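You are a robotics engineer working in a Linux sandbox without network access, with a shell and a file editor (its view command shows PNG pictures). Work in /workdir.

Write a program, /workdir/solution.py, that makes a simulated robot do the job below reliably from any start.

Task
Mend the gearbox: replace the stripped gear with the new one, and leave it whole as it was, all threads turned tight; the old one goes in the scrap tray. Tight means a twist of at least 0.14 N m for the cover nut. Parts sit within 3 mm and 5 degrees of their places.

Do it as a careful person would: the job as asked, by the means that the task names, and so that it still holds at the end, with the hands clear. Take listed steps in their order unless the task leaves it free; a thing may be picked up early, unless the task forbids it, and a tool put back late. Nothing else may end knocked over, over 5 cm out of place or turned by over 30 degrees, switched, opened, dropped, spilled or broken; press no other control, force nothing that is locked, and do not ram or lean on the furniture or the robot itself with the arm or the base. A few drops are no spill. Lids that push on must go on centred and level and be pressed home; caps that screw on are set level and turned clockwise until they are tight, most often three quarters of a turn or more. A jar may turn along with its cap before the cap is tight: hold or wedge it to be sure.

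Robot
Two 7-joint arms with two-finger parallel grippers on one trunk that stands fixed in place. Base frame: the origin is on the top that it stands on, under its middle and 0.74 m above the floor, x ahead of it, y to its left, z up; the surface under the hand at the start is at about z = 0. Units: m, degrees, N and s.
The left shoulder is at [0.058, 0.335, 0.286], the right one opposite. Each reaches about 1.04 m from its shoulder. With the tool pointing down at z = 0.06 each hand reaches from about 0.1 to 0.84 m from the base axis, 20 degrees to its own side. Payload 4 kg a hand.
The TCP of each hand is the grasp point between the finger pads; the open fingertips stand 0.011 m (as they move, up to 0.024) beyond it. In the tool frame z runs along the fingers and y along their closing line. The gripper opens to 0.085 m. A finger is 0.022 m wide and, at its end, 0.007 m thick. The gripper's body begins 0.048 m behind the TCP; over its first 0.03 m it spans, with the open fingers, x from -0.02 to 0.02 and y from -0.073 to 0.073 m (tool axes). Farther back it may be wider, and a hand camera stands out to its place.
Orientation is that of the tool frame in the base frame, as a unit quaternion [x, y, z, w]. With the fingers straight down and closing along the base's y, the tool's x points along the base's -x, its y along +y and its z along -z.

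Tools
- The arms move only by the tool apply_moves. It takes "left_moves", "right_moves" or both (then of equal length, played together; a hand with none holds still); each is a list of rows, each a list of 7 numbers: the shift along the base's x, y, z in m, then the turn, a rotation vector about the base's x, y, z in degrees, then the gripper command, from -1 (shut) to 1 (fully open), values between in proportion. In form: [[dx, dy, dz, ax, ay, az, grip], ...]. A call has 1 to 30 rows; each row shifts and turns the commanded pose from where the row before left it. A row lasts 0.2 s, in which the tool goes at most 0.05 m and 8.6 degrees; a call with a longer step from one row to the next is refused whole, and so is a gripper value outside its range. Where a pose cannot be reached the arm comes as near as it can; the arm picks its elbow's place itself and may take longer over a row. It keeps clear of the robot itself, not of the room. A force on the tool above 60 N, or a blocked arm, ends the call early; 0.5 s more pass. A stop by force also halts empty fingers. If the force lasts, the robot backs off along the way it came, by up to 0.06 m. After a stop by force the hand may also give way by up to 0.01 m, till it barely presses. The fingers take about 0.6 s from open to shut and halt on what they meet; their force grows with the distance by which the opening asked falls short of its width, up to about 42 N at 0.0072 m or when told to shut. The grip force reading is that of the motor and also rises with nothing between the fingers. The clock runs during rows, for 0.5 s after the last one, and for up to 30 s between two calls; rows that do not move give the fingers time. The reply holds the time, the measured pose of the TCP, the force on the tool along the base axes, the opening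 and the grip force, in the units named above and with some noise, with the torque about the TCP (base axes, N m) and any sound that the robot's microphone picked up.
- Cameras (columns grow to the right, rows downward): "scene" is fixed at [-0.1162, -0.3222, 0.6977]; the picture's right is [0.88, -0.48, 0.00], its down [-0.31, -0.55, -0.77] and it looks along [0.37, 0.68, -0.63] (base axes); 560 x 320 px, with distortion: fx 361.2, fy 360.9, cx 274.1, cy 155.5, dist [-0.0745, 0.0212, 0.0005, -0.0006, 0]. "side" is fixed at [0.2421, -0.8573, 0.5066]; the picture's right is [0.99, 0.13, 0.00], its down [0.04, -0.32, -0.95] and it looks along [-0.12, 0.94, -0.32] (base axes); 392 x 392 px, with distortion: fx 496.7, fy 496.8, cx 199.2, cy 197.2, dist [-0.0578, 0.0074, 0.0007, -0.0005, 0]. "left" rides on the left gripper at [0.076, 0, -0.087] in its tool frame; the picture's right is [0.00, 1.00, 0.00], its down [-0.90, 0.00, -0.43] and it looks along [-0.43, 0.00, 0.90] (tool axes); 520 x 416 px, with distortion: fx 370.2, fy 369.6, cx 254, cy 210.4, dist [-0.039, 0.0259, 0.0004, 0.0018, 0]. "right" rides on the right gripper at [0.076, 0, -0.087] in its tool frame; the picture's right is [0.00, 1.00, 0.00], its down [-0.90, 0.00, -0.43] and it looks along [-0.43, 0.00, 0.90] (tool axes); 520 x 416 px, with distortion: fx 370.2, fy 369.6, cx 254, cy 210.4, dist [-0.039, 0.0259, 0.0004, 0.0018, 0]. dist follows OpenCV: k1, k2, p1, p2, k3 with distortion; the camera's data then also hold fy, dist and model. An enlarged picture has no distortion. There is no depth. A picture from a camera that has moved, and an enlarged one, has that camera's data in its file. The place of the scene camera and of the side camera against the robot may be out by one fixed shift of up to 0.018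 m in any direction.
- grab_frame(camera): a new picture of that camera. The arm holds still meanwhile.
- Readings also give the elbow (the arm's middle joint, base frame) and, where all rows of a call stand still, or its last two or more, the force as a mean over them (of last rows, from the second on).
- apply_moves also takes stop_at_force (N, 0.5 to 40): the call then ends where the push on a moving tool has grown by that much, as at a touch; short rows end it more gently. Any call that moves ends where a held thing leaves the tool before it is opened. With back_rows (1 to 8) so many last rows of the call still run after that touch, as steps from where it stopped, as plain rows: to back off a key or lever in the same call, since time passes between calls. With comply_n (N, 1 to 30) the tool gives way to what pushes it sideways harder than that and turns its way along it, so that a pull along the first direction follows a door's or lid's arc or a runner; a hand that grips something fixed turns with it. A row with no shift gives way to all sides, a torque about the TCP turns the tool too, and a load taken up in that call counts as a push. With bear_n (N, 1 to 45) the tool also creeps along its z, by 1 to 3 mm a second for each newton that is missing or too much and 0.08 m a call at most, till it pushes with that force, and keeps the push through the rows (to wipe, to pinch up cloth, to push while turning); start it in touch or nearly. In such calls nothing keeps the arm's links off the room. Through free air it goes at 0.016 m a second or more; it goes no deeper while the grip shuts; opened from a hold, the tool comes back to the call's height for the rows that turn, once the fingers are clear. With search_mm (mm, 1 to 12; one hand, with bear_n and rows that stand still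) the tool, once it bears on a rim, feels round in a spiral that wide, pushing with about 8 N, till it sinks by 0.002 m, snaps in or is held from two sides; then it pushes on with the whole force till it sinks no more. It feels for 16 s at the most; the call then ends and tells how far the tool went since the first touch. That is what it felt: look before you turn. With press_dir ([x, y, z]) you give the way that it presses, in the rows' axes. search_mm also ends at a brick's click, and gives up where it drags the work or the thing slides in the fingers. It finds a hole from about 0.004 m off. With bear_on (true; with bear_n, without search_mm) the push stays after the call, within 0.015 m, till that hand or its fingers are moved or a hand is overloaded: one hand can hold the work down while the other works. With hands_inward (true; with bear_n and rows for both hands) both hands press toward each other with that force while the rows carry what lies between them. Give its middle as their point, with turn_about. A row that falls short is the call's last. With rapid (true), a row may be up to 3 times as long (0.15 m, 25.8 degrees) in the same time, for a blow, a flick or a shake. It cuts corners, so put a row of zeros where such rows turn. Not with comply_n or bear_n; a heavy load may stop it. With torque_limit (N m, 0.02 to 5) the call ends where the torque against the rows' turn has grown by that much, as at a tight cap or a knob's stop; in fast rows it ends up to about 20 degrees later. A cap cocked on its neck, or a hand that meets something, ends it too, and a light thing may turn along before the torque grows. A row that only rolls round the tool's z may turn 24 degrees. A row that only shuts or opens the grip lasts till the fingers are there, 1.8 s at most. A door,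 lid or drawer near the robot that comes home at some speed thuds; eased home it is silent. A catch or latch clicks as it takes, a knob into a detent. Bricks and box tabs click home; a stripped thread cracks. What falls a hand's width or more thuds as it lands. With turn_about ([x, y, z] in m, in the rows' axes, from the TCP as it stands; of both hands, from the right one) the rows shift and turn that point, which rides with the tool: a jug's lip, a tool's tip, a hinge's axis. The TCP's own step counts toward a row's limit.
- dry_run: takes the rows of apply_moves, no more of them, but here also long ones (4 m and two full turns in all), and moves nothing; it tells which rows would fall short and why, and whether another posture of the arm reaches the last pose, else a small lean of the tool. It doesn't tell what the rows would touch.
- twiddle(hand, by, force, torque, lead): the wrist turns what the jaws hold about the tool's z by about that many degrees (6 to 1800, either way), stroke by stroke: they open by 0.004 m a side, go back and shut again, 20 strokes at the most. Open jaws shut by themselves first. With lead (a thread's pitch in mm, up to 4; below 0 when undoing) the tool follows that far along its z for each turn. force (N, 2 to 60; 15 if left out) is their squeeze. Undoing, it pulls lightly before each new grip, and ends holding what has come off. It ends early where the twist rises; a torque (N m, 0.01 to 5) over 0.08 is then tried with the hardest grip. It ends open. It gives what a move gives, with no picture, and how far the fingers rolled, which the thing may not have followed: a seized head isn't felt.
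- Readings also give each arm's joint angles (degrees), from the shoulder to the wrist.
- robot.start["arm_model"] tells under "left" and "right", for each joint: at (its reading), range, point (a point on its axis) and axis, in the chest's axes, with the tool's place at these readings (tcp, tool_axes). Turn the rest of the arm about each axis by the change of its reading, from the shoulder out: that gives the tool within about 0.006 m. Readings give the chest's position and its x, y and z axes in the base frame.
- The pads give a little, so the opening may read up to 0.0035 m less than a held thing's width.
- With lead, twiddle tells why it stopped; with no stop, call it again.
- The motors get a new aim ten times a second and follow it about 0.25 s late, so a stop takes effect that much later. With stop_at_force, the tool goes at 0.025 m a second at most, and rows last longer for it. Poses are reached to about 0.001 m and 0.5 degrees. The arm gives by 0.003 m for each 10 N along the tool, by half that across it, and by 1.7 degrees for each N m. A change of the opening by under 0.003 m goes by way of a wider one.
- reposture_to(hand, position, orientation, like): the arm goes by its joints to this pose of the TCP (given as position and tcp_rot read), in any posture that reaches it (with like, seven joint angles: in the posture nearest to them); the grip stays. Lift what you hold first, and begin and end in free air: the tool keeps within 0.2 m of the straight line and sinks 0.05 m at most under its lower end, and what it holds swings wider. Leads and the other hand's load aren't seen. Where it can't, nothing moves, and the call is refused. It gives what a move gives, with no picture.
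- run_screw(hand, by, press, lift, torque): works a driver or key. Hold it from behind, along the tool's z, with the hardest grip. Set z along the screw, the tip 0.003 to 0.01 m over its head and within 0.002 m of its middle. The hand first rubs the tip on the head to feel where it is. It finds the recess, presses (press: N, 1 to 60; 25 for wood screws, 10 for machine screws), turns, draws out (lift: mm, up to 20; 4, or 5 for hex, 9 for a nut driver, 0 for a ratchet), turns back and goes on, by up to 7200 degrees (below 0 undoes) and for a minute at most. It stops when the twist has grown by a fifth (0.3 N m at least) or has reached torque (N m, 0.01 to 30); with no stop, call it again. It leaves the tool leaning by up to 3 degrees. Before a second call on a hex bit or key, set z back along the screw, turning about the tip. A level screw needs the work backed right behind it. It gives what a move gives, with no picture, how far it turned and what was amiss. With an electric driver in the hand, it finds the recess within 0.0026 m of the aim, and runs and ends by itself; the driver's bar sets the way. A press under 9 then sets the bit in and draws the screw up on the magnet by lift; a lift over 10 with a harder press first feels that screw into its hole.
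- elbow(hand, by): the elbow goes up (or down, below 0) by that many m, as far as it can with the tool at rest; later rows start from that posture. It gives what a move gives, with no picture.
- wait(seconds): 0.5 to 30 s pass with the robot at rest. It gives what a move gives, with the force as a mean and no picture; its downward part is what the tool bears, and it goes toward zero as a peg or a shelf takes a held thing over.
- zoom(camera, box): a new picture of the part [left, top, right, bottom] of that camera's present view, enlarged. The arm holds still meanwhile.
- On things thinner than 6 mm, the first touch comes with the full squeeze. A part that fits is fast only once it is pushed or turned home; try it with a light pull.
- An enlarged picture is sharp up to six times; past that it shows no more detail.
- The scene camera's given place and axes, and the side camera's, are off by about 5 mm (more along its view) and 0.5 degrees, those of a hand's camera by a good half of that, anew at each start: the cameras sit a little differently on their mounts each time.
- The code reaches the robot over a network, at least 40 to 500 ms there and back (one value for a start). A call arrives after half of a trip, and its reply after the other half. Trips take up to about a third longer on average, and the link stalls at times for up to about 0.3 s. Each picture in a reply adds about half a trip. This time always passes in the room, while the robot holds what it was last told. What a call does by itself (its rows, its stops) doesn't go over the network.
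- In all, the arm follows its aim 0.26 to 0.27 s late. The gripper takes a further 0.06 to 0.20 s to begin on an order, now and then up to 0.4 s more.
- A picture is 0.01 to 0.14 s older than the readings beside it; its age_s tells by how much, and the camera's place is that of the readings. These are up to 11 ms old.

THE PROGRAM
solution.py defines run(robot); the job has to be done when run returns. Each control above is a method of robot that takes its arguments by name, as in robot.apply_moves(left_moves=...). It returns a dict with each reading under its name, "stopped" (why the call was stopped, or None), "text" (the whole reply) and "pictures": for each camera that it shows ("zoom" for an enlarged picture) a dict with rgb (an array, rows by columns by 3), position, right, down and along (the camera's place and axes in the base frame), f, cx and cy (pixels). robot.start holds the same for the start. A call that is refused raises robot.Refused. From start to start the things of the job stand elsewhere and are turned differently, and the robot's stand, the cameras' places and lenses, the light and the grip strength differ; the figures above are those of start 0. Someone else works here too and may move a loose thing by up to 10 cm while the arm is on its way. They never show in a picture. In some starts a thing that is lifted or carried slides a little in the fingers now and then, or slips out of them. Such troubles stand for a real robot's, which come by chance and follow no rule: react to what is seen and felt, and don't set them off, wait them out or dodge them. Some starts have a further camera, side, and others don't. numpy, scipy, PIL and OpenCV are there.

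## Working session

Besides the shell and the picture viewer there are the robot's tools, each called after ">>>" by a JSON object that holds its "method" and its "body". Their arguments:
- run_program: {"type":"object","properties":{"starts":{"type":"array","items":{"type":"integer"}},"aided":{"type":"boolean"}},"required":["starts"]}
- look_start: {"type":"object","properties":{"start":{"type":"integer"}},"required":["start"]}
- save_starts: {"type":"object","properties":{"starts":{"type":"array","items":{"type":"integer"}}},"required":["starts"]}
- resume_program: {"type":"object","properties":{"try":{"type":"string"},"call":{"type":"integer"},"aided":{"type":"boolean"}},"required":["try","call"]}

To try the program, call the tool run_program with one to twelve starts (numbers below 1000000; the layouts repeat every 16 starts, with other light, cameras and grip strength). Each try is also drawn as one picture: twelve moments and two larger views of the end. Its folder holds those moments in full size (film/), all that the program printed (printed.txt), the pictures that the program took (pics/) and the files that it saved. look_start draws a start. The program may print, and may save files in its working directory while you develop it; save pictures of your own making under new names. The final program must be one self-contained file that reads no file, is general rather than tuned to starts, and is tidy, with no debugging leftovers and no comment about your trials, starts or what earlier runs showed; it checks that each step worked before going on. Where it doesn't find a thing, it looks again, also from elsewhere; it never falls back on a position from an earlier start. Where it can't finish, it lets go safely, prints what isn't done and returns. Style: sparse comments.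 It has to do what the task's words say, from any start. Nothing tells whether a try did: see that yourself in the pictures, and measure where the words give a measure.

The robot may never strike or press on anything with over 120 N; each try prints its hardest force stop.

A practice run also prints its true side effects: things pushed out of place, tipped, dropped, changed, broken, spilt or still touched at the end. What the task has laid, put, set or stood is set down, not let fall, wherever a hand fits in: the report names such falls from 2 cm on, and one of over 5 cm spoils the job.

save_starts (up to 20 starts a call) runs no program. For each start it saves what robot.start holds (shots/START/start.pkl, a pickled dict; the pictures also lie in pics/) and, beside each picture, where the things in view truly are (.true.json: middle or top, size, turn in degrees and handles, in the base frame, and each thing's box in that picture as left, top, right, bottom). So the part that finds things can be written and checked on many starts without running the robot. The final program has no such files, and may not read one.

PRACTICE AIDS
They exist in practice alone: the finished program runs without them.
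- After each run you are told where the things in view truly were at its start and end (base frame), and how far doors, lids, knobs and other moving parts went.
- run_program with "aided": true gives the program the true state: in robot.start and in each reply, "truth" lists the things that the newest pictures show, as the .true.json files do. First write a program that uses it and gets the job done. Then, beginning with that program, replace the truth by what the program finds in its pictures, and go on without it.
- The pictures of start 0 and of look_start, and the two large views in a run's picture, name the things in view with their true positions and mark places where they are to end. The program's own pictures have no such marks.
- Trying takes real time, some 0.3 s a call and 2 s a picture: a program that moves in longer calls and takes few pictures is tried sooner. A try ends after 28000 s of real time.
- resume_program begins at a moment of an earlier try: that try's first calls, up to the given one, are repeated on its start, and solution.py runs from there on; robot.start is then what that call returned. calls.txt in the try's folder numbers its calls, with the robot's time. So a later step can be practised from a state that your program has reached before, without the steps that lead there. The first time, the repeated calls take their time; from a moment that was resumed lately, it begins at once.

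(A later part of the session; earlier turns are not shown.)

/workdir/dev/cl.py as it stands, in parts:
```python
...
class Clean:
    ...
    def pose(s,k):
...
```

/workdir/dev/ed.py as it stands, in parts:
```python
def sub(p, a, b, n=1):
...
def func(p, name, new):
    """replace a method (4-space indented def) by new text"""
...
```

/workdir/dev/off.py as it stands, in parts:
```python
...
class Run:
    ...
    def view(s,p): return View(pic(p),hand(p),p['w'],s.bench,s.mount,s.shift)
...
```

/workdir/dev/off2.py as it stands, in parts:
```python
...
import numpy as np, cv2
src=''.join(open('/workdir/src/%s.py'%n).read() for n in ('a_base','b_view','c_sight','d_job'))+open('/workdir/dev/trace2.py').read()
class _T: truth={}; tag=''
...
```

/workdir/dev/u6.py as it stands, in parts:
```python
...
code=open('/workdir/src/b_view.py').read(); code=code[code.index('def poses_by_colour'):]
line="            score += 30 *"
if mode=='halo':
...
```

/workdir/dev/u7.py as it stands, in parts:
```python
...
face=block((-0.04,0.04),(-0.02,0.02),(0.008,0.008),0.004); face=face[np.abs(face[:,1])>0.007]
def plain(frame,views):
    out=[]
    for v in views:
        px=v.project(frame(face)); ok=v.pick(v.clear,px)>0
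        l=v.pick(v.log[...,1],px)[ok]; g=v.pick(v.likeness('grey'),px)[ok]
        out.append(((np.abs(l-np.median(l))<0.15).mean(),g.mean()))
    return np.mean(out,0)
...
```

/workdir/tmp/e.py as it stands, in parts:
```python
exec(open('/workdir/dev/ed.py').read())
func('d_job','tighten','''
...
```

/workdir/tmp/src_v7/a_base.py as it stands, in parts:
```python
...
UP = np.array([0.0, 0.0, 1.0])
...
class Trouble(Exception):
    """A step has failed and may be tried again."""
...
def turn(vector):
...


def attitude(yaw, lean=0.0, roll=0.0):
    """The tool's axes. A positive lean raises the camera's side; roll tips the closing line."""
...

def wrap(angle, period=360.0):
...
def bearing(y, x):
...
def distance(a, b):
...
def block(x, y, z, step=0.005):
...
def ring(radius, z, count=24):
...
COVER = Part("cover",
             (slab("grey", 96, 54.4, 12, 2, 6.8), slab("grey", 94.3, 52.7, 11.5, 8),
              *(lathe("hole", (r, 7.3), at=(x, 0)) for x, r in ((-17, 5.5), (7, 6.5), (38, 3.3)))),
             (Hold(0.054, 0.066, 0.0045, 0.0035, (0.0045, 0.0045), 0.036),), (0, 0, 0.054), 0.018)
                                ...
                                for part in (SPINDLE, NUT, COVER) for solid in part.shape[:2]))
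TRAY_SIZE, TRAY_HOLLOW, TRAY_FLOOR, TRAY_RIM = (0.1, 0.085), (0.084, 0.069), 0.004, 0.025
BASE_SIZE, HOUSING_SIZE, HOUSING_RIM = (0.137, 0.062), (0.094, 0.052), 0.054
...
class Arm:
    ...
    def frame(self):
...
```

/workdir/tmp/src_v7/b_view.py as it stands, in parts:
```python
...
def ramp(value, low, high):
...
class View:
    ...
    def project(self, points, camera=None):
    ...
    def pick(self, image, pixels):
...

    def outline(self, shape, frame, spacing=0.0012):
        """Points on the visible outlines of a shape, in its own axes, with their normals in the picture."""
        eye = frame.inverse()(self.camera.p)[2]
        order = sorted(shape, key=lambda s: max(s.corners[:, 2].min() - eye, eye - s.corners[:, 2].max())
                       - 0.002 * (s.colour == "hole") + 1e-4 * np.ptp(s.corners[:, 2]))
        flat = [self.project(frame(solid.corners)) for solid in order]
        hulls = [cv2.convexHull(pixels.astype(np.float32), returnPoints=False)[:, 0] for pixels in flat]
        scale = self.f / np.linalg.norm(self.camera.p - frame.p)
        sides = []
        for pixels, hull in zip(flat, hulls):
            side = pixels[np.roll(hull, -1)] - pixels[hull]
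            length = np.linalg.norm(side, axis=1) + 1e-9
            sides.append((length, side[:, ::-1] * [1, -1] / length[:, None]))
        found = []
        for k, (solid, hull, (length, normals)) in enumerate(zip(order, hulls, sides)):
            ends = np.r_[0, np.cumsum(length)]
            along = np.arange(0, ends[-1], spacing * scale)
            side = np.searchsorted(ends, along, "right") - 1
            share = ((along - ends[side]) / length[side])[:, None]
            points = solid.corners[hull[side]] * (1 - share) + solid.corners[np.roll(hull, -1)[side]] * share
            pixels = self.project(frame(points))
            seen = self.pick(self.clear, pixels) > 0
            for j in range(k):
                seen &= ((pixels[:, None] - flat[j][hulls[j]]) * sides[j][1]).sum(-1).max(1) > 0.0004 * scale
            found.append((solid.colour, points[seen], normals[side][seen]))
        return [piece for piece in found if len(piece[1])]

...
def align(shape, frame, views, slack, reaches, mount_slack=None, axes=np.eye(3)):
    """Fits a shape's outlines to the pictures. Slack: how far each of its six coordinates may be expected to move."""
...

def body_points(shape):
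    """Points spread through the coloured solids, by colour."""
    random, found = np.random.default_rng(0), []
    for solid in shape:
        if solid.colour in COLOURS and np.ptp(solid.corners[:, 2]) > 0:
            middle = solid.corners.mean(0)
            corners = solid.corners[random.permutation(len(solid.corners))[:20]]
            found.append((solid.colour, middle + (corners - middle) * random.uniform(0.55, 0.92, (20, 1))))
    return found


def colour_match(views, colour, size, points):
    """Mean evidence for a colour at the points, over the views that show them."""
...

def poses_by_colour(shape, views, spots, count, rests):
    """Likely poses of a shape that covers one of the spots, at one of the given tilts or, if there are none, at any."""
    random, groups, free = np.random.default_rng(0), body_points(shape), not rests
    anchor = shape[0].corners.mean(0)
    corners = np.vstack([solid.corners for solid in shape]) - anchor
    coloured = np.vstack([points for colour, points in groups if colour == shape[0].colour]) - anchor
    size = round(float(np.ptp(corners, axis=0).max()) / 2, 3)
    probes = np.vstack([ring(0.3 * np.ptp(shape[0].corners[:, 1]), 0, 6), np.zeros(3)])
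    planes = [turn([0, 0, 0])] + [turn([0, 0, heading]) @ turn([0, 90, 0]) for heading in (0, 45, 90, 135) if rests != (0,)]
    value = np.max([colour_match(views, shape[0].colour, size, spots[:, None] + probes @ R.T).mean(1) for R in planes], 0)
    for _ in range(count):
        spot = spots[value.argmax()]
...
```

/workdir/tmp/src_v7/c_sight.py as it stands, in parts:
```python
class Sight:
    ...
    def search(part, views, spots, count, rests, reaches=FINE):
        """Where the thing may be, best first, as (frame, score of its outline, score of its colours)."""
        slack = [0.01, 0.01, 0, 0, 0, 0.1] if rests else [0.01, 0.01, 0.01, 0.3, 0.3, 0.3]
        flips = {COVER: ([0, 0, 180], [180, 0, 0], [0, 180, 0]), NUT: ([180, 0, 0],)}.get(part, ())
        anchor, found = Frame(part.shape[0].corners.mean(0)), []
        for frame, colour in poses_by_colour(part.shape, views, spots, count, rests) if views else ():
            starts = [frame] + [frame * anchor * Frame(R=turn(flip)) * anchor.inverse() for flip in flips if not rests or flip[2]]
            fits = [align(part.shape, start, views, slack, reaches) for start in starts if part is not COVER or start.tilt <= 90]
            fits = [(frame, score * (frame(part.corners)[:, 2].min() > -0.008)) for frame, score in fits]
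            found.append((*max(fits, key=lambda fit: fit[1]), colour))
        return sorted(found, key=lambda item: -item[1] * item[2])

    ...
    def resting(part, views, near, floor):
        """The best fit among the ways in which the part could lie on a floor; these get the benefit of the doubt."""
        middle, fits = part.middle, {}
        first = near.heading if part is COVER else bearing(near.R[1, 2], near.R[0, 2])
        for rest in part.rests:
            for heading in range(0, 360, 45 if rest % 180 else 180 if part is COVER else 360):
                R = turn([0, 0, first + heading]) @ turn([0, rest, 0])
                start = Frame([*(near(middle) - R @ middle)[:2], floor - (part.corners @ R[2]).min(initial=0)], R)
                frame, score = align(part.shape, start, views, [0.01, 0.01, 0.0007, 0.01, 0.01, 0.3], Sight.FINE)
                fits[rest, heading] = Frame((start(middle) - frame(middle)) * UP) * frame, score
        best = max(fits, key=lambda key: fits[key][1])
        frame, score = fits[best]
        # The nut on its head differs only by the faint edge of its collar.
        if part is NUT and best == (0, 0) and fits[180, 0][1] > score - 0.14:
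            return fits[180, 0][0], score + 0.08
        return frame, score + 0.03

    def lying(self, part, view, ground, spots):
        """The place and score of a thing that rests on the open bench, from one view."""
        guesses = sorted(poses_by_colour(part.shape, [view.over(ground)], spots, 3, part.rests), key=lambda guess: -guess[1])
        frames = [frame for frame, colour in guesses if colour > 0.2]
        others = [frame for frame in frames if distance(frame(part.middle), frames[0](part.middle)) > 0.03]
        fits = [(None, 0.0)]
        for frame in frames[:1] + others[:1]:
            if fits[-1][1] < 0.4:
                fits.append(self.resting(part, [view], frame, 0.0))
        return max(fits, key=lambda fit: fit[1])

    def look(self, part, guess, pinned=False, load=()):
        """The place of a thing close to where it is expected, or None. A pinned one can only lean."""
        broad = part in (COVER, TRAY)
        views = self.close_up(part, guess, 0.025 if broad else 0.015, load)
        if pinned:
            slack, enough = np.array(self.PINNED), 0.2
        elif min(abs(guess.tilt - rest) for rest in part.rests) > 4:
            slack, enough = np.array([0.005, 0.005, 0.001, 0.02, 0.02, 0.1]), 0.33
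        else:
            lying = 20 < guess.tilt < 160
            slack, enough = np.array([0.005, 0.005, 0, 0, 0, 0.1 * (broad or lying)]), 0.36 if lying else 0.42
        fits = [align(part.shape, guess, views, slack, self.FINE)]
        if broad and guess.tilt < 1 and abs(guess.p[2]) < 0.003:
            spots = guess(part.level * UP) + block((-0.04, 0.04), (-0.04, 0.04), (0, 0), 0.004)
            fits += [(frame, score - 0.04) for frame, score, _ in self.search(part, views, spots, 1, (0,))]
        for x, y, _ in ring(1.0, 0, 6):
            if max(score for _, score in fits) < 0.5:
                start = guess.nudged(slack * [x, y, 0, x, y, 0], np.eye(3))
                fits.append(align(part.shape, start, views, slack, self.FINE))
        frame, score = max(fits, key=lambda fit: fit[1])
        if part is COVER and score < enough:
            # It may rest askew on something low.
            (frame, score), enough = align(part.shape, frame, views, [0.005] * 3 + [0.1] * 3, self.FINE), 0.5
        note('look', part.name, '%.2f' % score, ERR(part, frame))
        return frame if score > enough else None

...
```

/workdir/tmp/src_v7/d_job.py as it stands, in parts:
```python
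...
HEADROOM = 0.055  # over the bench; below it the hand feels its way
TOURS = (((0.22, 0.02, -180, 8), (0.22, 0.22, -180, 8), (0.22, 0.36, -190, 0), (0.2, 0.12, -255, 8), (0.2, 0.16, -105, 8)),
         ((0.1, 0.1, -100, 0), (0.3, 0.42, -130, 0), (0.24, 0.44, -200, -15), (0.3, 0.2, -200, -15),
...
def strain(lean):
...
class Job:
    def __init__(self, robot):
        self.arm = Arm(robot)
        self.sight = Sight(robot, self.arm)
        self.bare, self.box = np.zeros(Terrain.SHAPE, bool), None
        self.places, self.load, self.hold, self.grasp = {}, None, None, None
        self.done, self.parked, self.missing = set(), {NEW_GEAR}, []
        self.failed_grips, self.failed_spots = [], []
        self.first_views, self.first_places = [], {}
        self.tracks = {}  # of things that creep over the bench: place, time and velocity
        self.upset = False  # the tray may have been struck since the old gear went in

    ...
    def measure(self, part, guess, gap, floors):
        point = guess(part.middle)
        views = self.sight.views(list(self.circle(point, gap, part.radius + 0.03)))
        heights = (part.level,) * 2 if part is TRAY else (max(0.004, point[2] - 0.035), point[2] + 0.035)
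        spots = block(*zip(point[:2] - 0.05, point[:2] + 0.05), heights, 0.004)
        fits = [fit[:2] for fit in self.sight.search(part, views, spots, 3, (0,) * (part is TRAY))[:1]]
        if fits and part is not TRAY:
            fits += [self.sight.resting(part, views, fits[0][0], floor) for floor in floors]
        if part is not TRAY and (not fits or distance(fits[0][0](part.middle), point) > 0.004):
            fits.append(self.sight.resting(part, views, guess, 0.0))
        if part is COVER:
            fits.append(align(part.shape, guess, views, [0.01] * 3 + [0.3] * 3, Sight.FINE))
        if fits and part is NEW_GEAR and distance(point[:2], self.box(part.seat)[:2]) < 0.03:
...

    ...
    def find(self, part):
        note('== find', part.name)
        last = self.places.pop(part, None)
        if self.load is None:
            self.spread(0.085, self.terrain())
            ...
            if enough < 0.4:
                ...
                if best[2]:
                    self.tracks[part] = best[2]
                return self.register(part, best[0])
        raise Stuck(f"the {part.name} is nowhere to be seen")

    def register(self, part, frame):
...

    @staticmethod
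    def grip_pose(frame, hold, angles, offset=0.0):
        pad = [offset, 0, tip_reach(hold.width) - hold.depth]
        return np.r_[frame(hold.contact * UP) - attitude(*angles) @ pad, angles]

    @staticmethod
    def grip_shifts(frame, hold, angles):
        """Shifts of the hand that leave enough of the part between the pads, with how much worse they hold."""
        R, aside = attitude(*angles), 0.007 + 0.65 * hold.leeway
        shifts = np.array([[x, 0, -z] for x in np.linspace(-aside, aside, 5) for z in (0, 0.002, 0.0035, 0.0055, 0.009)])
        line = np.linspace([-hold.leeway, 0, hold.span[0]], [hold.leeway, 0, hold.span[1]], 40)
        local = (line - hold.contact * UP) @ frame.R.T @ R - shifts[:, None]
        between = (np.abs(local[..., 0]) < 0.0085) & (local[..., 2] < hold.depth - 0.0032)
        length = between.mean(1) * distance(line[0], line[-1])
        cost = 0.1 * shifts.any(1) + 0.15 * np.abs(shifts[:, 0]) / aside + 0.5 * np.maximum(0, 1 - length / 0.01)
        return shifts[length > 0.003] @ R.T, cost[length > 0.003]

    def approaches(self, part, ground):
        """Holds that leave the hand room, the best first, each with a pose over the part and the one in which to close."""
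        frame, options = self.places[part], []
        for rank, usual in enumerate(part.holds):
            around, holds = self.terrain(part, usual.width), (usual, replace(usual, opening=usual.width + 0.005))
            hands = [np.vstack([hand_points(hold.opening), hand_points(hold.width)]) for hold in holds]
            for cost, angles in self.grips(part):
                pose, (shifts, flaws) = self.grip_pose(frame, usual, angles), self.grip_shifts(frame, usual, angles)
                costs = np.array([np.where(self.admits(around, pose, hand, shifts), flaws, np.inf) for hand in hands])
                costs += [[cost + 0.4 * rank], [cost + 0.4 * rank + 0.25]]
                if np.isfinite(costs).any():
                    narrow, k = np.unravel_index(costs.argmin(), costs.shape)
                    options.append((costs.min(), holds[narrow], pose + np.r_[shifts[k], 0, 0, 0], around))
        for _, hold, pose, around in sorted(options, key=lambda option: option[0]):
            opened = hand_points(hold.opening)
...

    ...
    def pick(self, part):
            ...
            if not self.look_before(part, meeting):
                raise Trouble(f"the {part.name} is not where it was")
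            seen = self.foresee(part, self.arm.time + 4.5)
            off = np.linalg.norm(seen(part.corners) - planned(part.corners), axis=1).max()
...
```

```bash
cd /workdir && python3 - <<'E'
s=open('dev/u7.py').read()
s=s.replace("out.append(((np.abs(l-np.median(l))<0.15).mean(),g.mean()))","d=np.ptp(v.pick(v.log[...,1],v.project(frame(face[:,None]+ring(0.003,0,4)))),axis=1)[ok]\n        out.append(((np.abs(l-np.median(l))<0.15).mean(),g.mean(),(d<0.08).mean(),(d<0.12).mean(),((d<0.12)*g).mean(),((d<0.18)*g).mean()))")
open('dev/u7.py','w').write(s)
E
python3 dev/u7.py
```

```text
True 168
[[0.35 0.4  0.53 0.59 0.61 0.63 0.63]
 [0.62 0.65 0.77 0.9  0.99 1.   1.  ]
 [0.87 0.9  0.95 0.98 1.   1.   1.  ]
 [0.45 0.48 0.56 0.68 0.82 0.84 0.85]
 [0.58 0.62 0.66 0.76 0.88 0.89 0.9 ]
 [0.58 0.61 0.66 0.76 0.88 0.89 0.9 ]
 [0.68 0.71 0.76 0.8  0.9  0.91 0.92]]
False 62
[[0.25 0.31 0.36 0.46 0.53 0.58 0.62]
 [0.11 0.14 0.18 0.35 0.54 0.65 0.74]
 [0.18 0.2  0.41 0.69 0.92 0.95 0.96]
 [0.07 0.08 0.1  0.16 0.29 0.35 0.39]
 [0.11 0.12 0.13 0.25 0.4  0.45 0.52]
 [0.06 0.07 0.09 0.23 0.4  0.44 0.52]
 [0.08 0.08 0.11 0.33 0.49 0.55 0.63]]
```

```bash
cd /workdir && cat dev/ed.py && python3 - <<'E'
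exec(open('/workdir/dev/ed.py').read())
A,B,C,D=('src/%s.py'%n for n in ('a_base','b_view','c_sight','d_job'))
sub(A,'''TRAY_SIZE, TRAY_HOLLOW,''','''COVER_FACE = np.vstack([block((-0.04, 0.04), (0.012 * side, 0.02 * side), (0.008, 0.008), 0.004) for side in (-1, 1)])
COVER_SURROUND = np.vstack([block(x, y, (0.004, 0.004), 0.02) for side in (-1, 1)
                            for x, y in (((-0.04, 0.04), (0.034 * side,) * 2), ((0.055 * side,) * 2, (-0.02, 0.02)))])
TRAY_SIZE, TRAY_HOLLOW,''')
sub(B,'''    def outline(self, shape''','''    def plain(self, patches):
        """For each group of points that is in sight, whether it is evenly bright."""
        pixels = self.project(patches)
        return (np.ptp(self.pick(self.log[..., 1], pixels), axis=1) < 0.12)[self.pick(self.clear, pixels).all(1)]

    def outline(self, shape''')
sub(B,'''def body_points(shape):''','''def match(part, frame, views, slack, reaches):
    """Aligns a part. The cover must also show its plain face, for the open housing has the same outline."""
    frame, score = align(part.shape, frame, views, slack, reaches)
    if part is COVER and score:
        plain = np.concatenate([view.plain(frame(COVER_FACE[:, None] + ring(0.003, 0, 4))) for view in views])
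        score *= ramp(plain.sum() / max(len(plain), 1), 0.35, 0.6)
    return frame, score


def body_points(shape):''')
sub(B,'''def poses_by_colour(shape, views, spots, count, rests):
    """Likely poses of a shape that covers one of the spots, at one of the given tilts or, if there are none, at any."""
    random, groups, free = np.random.default_rng(0), body_points(shape), not rests
''','''def poses_by_colour(part, views, spots, count, rests):
    """Likely poses of a thing that covers one of the spots, at one of the given tilts or, if there are none, at any."""
    random, shape, groups, free = np.random.default_rng(0), part.shape, body_points(part.shape), not rests
''')
sub(B,'''            score += 30 *''','''            if free and part is COVER:
                score -= np.maximum(0, colour_match(views, "grey", size, (COVER_SURROUND - anchor) @ R + at[:, None])).mean(1)
            score += 30 *''')
sub(C,'poses_by_colour(part.shape, views','poses_by_colour(part, views')
sub(C,'poses_by_colour(part.shape, [view','poses_by_colour(part, [view')
sub(C,'fits = [align(part.shape, start, views, slack, reaches)','fits = [match(part, start, views, slack, reaches)')
sub(C,'frame, score = align(part.shape, start, views, [0.01, 0.01, 0.0007','frame, score = match(part, start, views, [0.01, 0.01, 0.0007')
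sub(C,'fits = [align(part.shape, guess, views, slack, self.FINE)]','fits = [match(part, guess, views, slack, self.FINE)]')
sub(C,'fits.append(align(part.shape, start, views, slack, self.FINE))','fits.append(match(part, start, views, slack, self.FINE))')
sub(C,'enough = align(part.shape, frame, views, [0.005]','enough = match(part, frame, views, [0.005]')
sub(D,'fits.append(align(part.shape, guess, views, [0.01] * 3','fits.append(match(part, guess, views, [0.01] * 3')

# hidden from the approach
sub(D,'''        self.upset = False  #''','''        self.unmoved = None  # a thing that was missed, and then found just where it had been
        self.upset = False  #''')
sub(D,'''                    self.tracks[part] = best[2]
''','''                    self.tracks[part] = best[2]
                elif last and distance(last(part.middle), best[0](part.middle)) < 0.003:
                    self.unmoved = part
''')
sub(D,'''        last = self.places.pop(part, None)
''','''        last, self.unmoved = self.places.pop(part, None), None
''')
sub(D,'''                raise Trouble(f"the {part.name} is not where it was")
            seen =''','''                if part is not self.unmoved:
                    raise Trouble(f"the {part.name} is not where it was")
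                # It is merely hidden from this side.
                self.missing.remove(part)
            self.unmoved = None
            seen =''')

func(D,'grips','''    @staticmethod
    def awkwardness(part, frame, angles):
        """How far the hand must lean to grip the part so, and then to turn it further up. Over 1, it can only move it."""
        along, lean = attitude(angles[0], 0, angles[2]).T @ -frame.R[:, 2], angles[1]
        slant = wrap(lean - bearing(along[0], along[2]))
        if frame.tilt < 60:
            return max(strain(lean), 1.5 * strain(slant))
        ends = [(strain(wrap(slant + side * rest)), 0.1 * (rest > 0)) for rest in part.rests for side in (-1, 1)
                if rest < frame.tilt - 40]
        return min([max(strain(lean), end + extra) for end, extra in ends if end < 0.89], default=1.1 + 0.3 * strain(lean))

    def grips(self, part):
        """Attitudes of the hand that close square across the part, with their costs."""
        frame, now = self.places[part], self.arm.pose[3]
        axis, standing = frame.R[:, 2], not 8 < frame.tilt < 172
        first = self.box.heading if standing else bearing(axis[1], axis[0])
        square = np.cross(axis, turn([0, 0, first])[:, 0] if abs(axis[2]) > 0.7 else -UP)
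        square = frame.R[:, 1] if part is COVER else square / np.linalg.norm(square)
        for angle in np.arange(0, 360, 180 if part is COVER else 15 if abs(axis[2]) > 0.5 else 7.5):
            closing = turn(axis * angle) @ square
            yaw, roll = wrap(bearing(-closing[0], closing[1]) + 110) - 110, -math.degrees(math.asin(closing[2]))
            if abs(roll) > 31:
                continue
            along = attitude(yaw, 0, roll).T @ -axis
            for lean in bearing(along[0], along[2]) + np.arange(-25, 26, 12.5) if frame.tilt < 8 else LEANS:
                cost = self.awkwardness(part, frame, (yaw, lean, roll))
                cost += abs(roll) / 60 + (abs(yaw - now) + abs(yaw + 240) / 2) / 2000
                cost += 0.4 * (part is COVER and abs(wrap(yaw - frame.heading)) > 90)
                cost += sum(p is part and abs(yaw - y) < 25 and abs(lean - l) < 15 for p, y, l in self.failed_grips)
                yield cost, (yaw, lean, roll)
''')
sub(D,'''TOURS = (''','''LEANS = range(-35, 66, 10)
TOURS = (''')
E
grep -n "def grips" -B16 src/d_job.py | head -24
```

```text
def sub(p, a, b, n=1):
    p='/workdir/src/'+p+'.py'; s=open(p).read()
    assert s.count(a)>=1, ('missing', a[:80])
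    assert n==0 or s.count(a)==n, ('count', s.count(a), a[:80])
    open(p,'w').write(s.replace(a,b))
def func(p, name, new):
    """replace a method (4-space indented def) by new text"""
    import re
    p='/workdir/src/'+p+'.py'; s=open(p).read()
    m=list(re.finditer(r'^    def %s\(.*?\n(?=\n+(    def |    @|    # |def |class |# )|\Z)'%name, s, re.S|re.M))
    assert len(m)==1, (name, len(m))
    open(p,'w').write(s[:m[0].start()]+new.strip('\n')+'\n'+s[m[0].end():])
385-    def chart(self, views):
386-        self.bare = self.sight.bare_bench(views) | Terrain.inside(self.box, np.add(BASE_SIZE, 0.016))
387-        self.places = {part: self.box * Frame(part.seat) for part in self.places}
388-        for part in (TRAY, NEW_GEAR):
389-            for view in views:
390-                view.maps.clear()
391-            found = self.sight.search(part, views, self.spots(part, True), 6, (0,), (0.008, 0.005, 0.003, 0.002))
392-            note('chart', part.name, [('%.2f %.2f' % item[1:], ERR(part, item[0])) for item in found[:2]])
393-            if found and found[0][1] > 0.3 and found[0][2] > 0.35:
394-                self.register(part, found[0][0])
395-            else:
396-                self.miss(part)
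397-        self.first_views, self.first_places = views, dict(self.places)
398-
399-    # Picking up
400-
401:    def grips(self, part):Traceback (most recent call last):
  File "<stdin>", line 3, in <module>
  File "<string>", line 2, in sub
FileNotFoundError: [Errno 2] No such file or directory: '/workdir/src/src/a_base.py.py'
```

```bash
cd /workdir && ls dev src tmp | head -120 && wc -l src/*.py && cat dev/ed.py dev/build.sh dev/final.py
```

```text
dev:
base.py
build.sh
cl.py
col1.py
creep.py
e1.py
e10.py
e11.py
e12.py
e13.py
e14.py
e15.py
e16.py
e17.py
e18.py
e19.py
e2.py
e20.py
e21.py
e22.py
e3.py
e4.py
e5.py
e6.py
e7.py
e8.py
e9.py
ed.py
final.py
job0.py
last.py
lg.sh
lg2.sh
lib0.py
mk.sh
mkres.py
mont.py
motion0.py
off.py
off2.py
pk.py
pp.py
pq.py
pv.py
res.py
s1.py
shapes.py
sight_aided.py
st.py
t1.py
t10.py
t11.py
t12.py
t13.py
t14.py
t15.py
t16.py
t17.py
t18.py
t18.sh
t19.py
t2.py
t20.py
t21.py
t22.py
t23.py
t24.py
t25.py
t26.py
t27.py
t28.py
t29.py
t3.py
t30.py
t31.py
t32.py
t33.py
t34.py
t4.py
t5.py
t6.py
t7.py
t8.py
t9.py
trace.py
trace2.py
u1.py
u2.py
u3.py
u4.py
u5.py
u6.py
u7.py
unused.py
view.py
x1.py
x10.py
x2.py
x3.py
x4.py
x5.py
x6.py
x7.py
x8.py
x9.py
y1.py

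src:
a_base.py
b_view.py
c_sight.py
d_job.py

tmp:
a.png
b.png
clean_v1.py
clean_v2.py
covers.pkl
  450 src/a_base.py
  237 src/b_view.py
  151 src/c_sight.py
 1049 src/d_job.py
 1887 total
def sub(p, a, b, n=1):
    p='/workdir/src/'+p+'.py'; s=open(p).read()
    assert s.count(a)>=1, ('missing', a[:80])
    assert n==0 or s.count(a)==n, ('count', s.count(a), a[:80])
    open(p,'w').write(s.replace(a,b))
def func(p, name, new):
    """replace a method (4-space indented def) by new text"""
    import re
    p='/workdir/src/'+p+'.py'; s=open(p).read()
    m=list(re.finditer(r'^    def %s\(.*?\n(?=\n+(    def |    @|    # |def |class |# )|\Z)'%name, s, re.S|re.M))
    assert len(m)==1, (name, len(m))
    open(p,'w').write(s[:m[0].start()]+new.strip('\n')+'\n'+s[m[0].end():])
#!/bin/bash
cd /workdir; cat src/a_base.py src/b_view.py src/c_sight.py src/d_job.py $@ dev/trace2.py dev/trace.py > solution.py; python3 -m py_compile solution.py
import re, subprocess
src=''.join(open('/workdir/src/%s.py'%n).read() for n in ('a_base','b_view','c_sight','d_job'))
src=re.sub(r'; note\(.*\)\n','\n',src)
src=re.sub(r'^ *(note\(|TR\.tag = ).*\n','',src,flags=re.M)
assert 'note(' not in src and 'TR.' not in src and 'ERR' not in src
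open('/workdir/solution.py','w').write(src)
compile(src,'solution.py','exec'); print(len(src.split('\n')),'lines')
```

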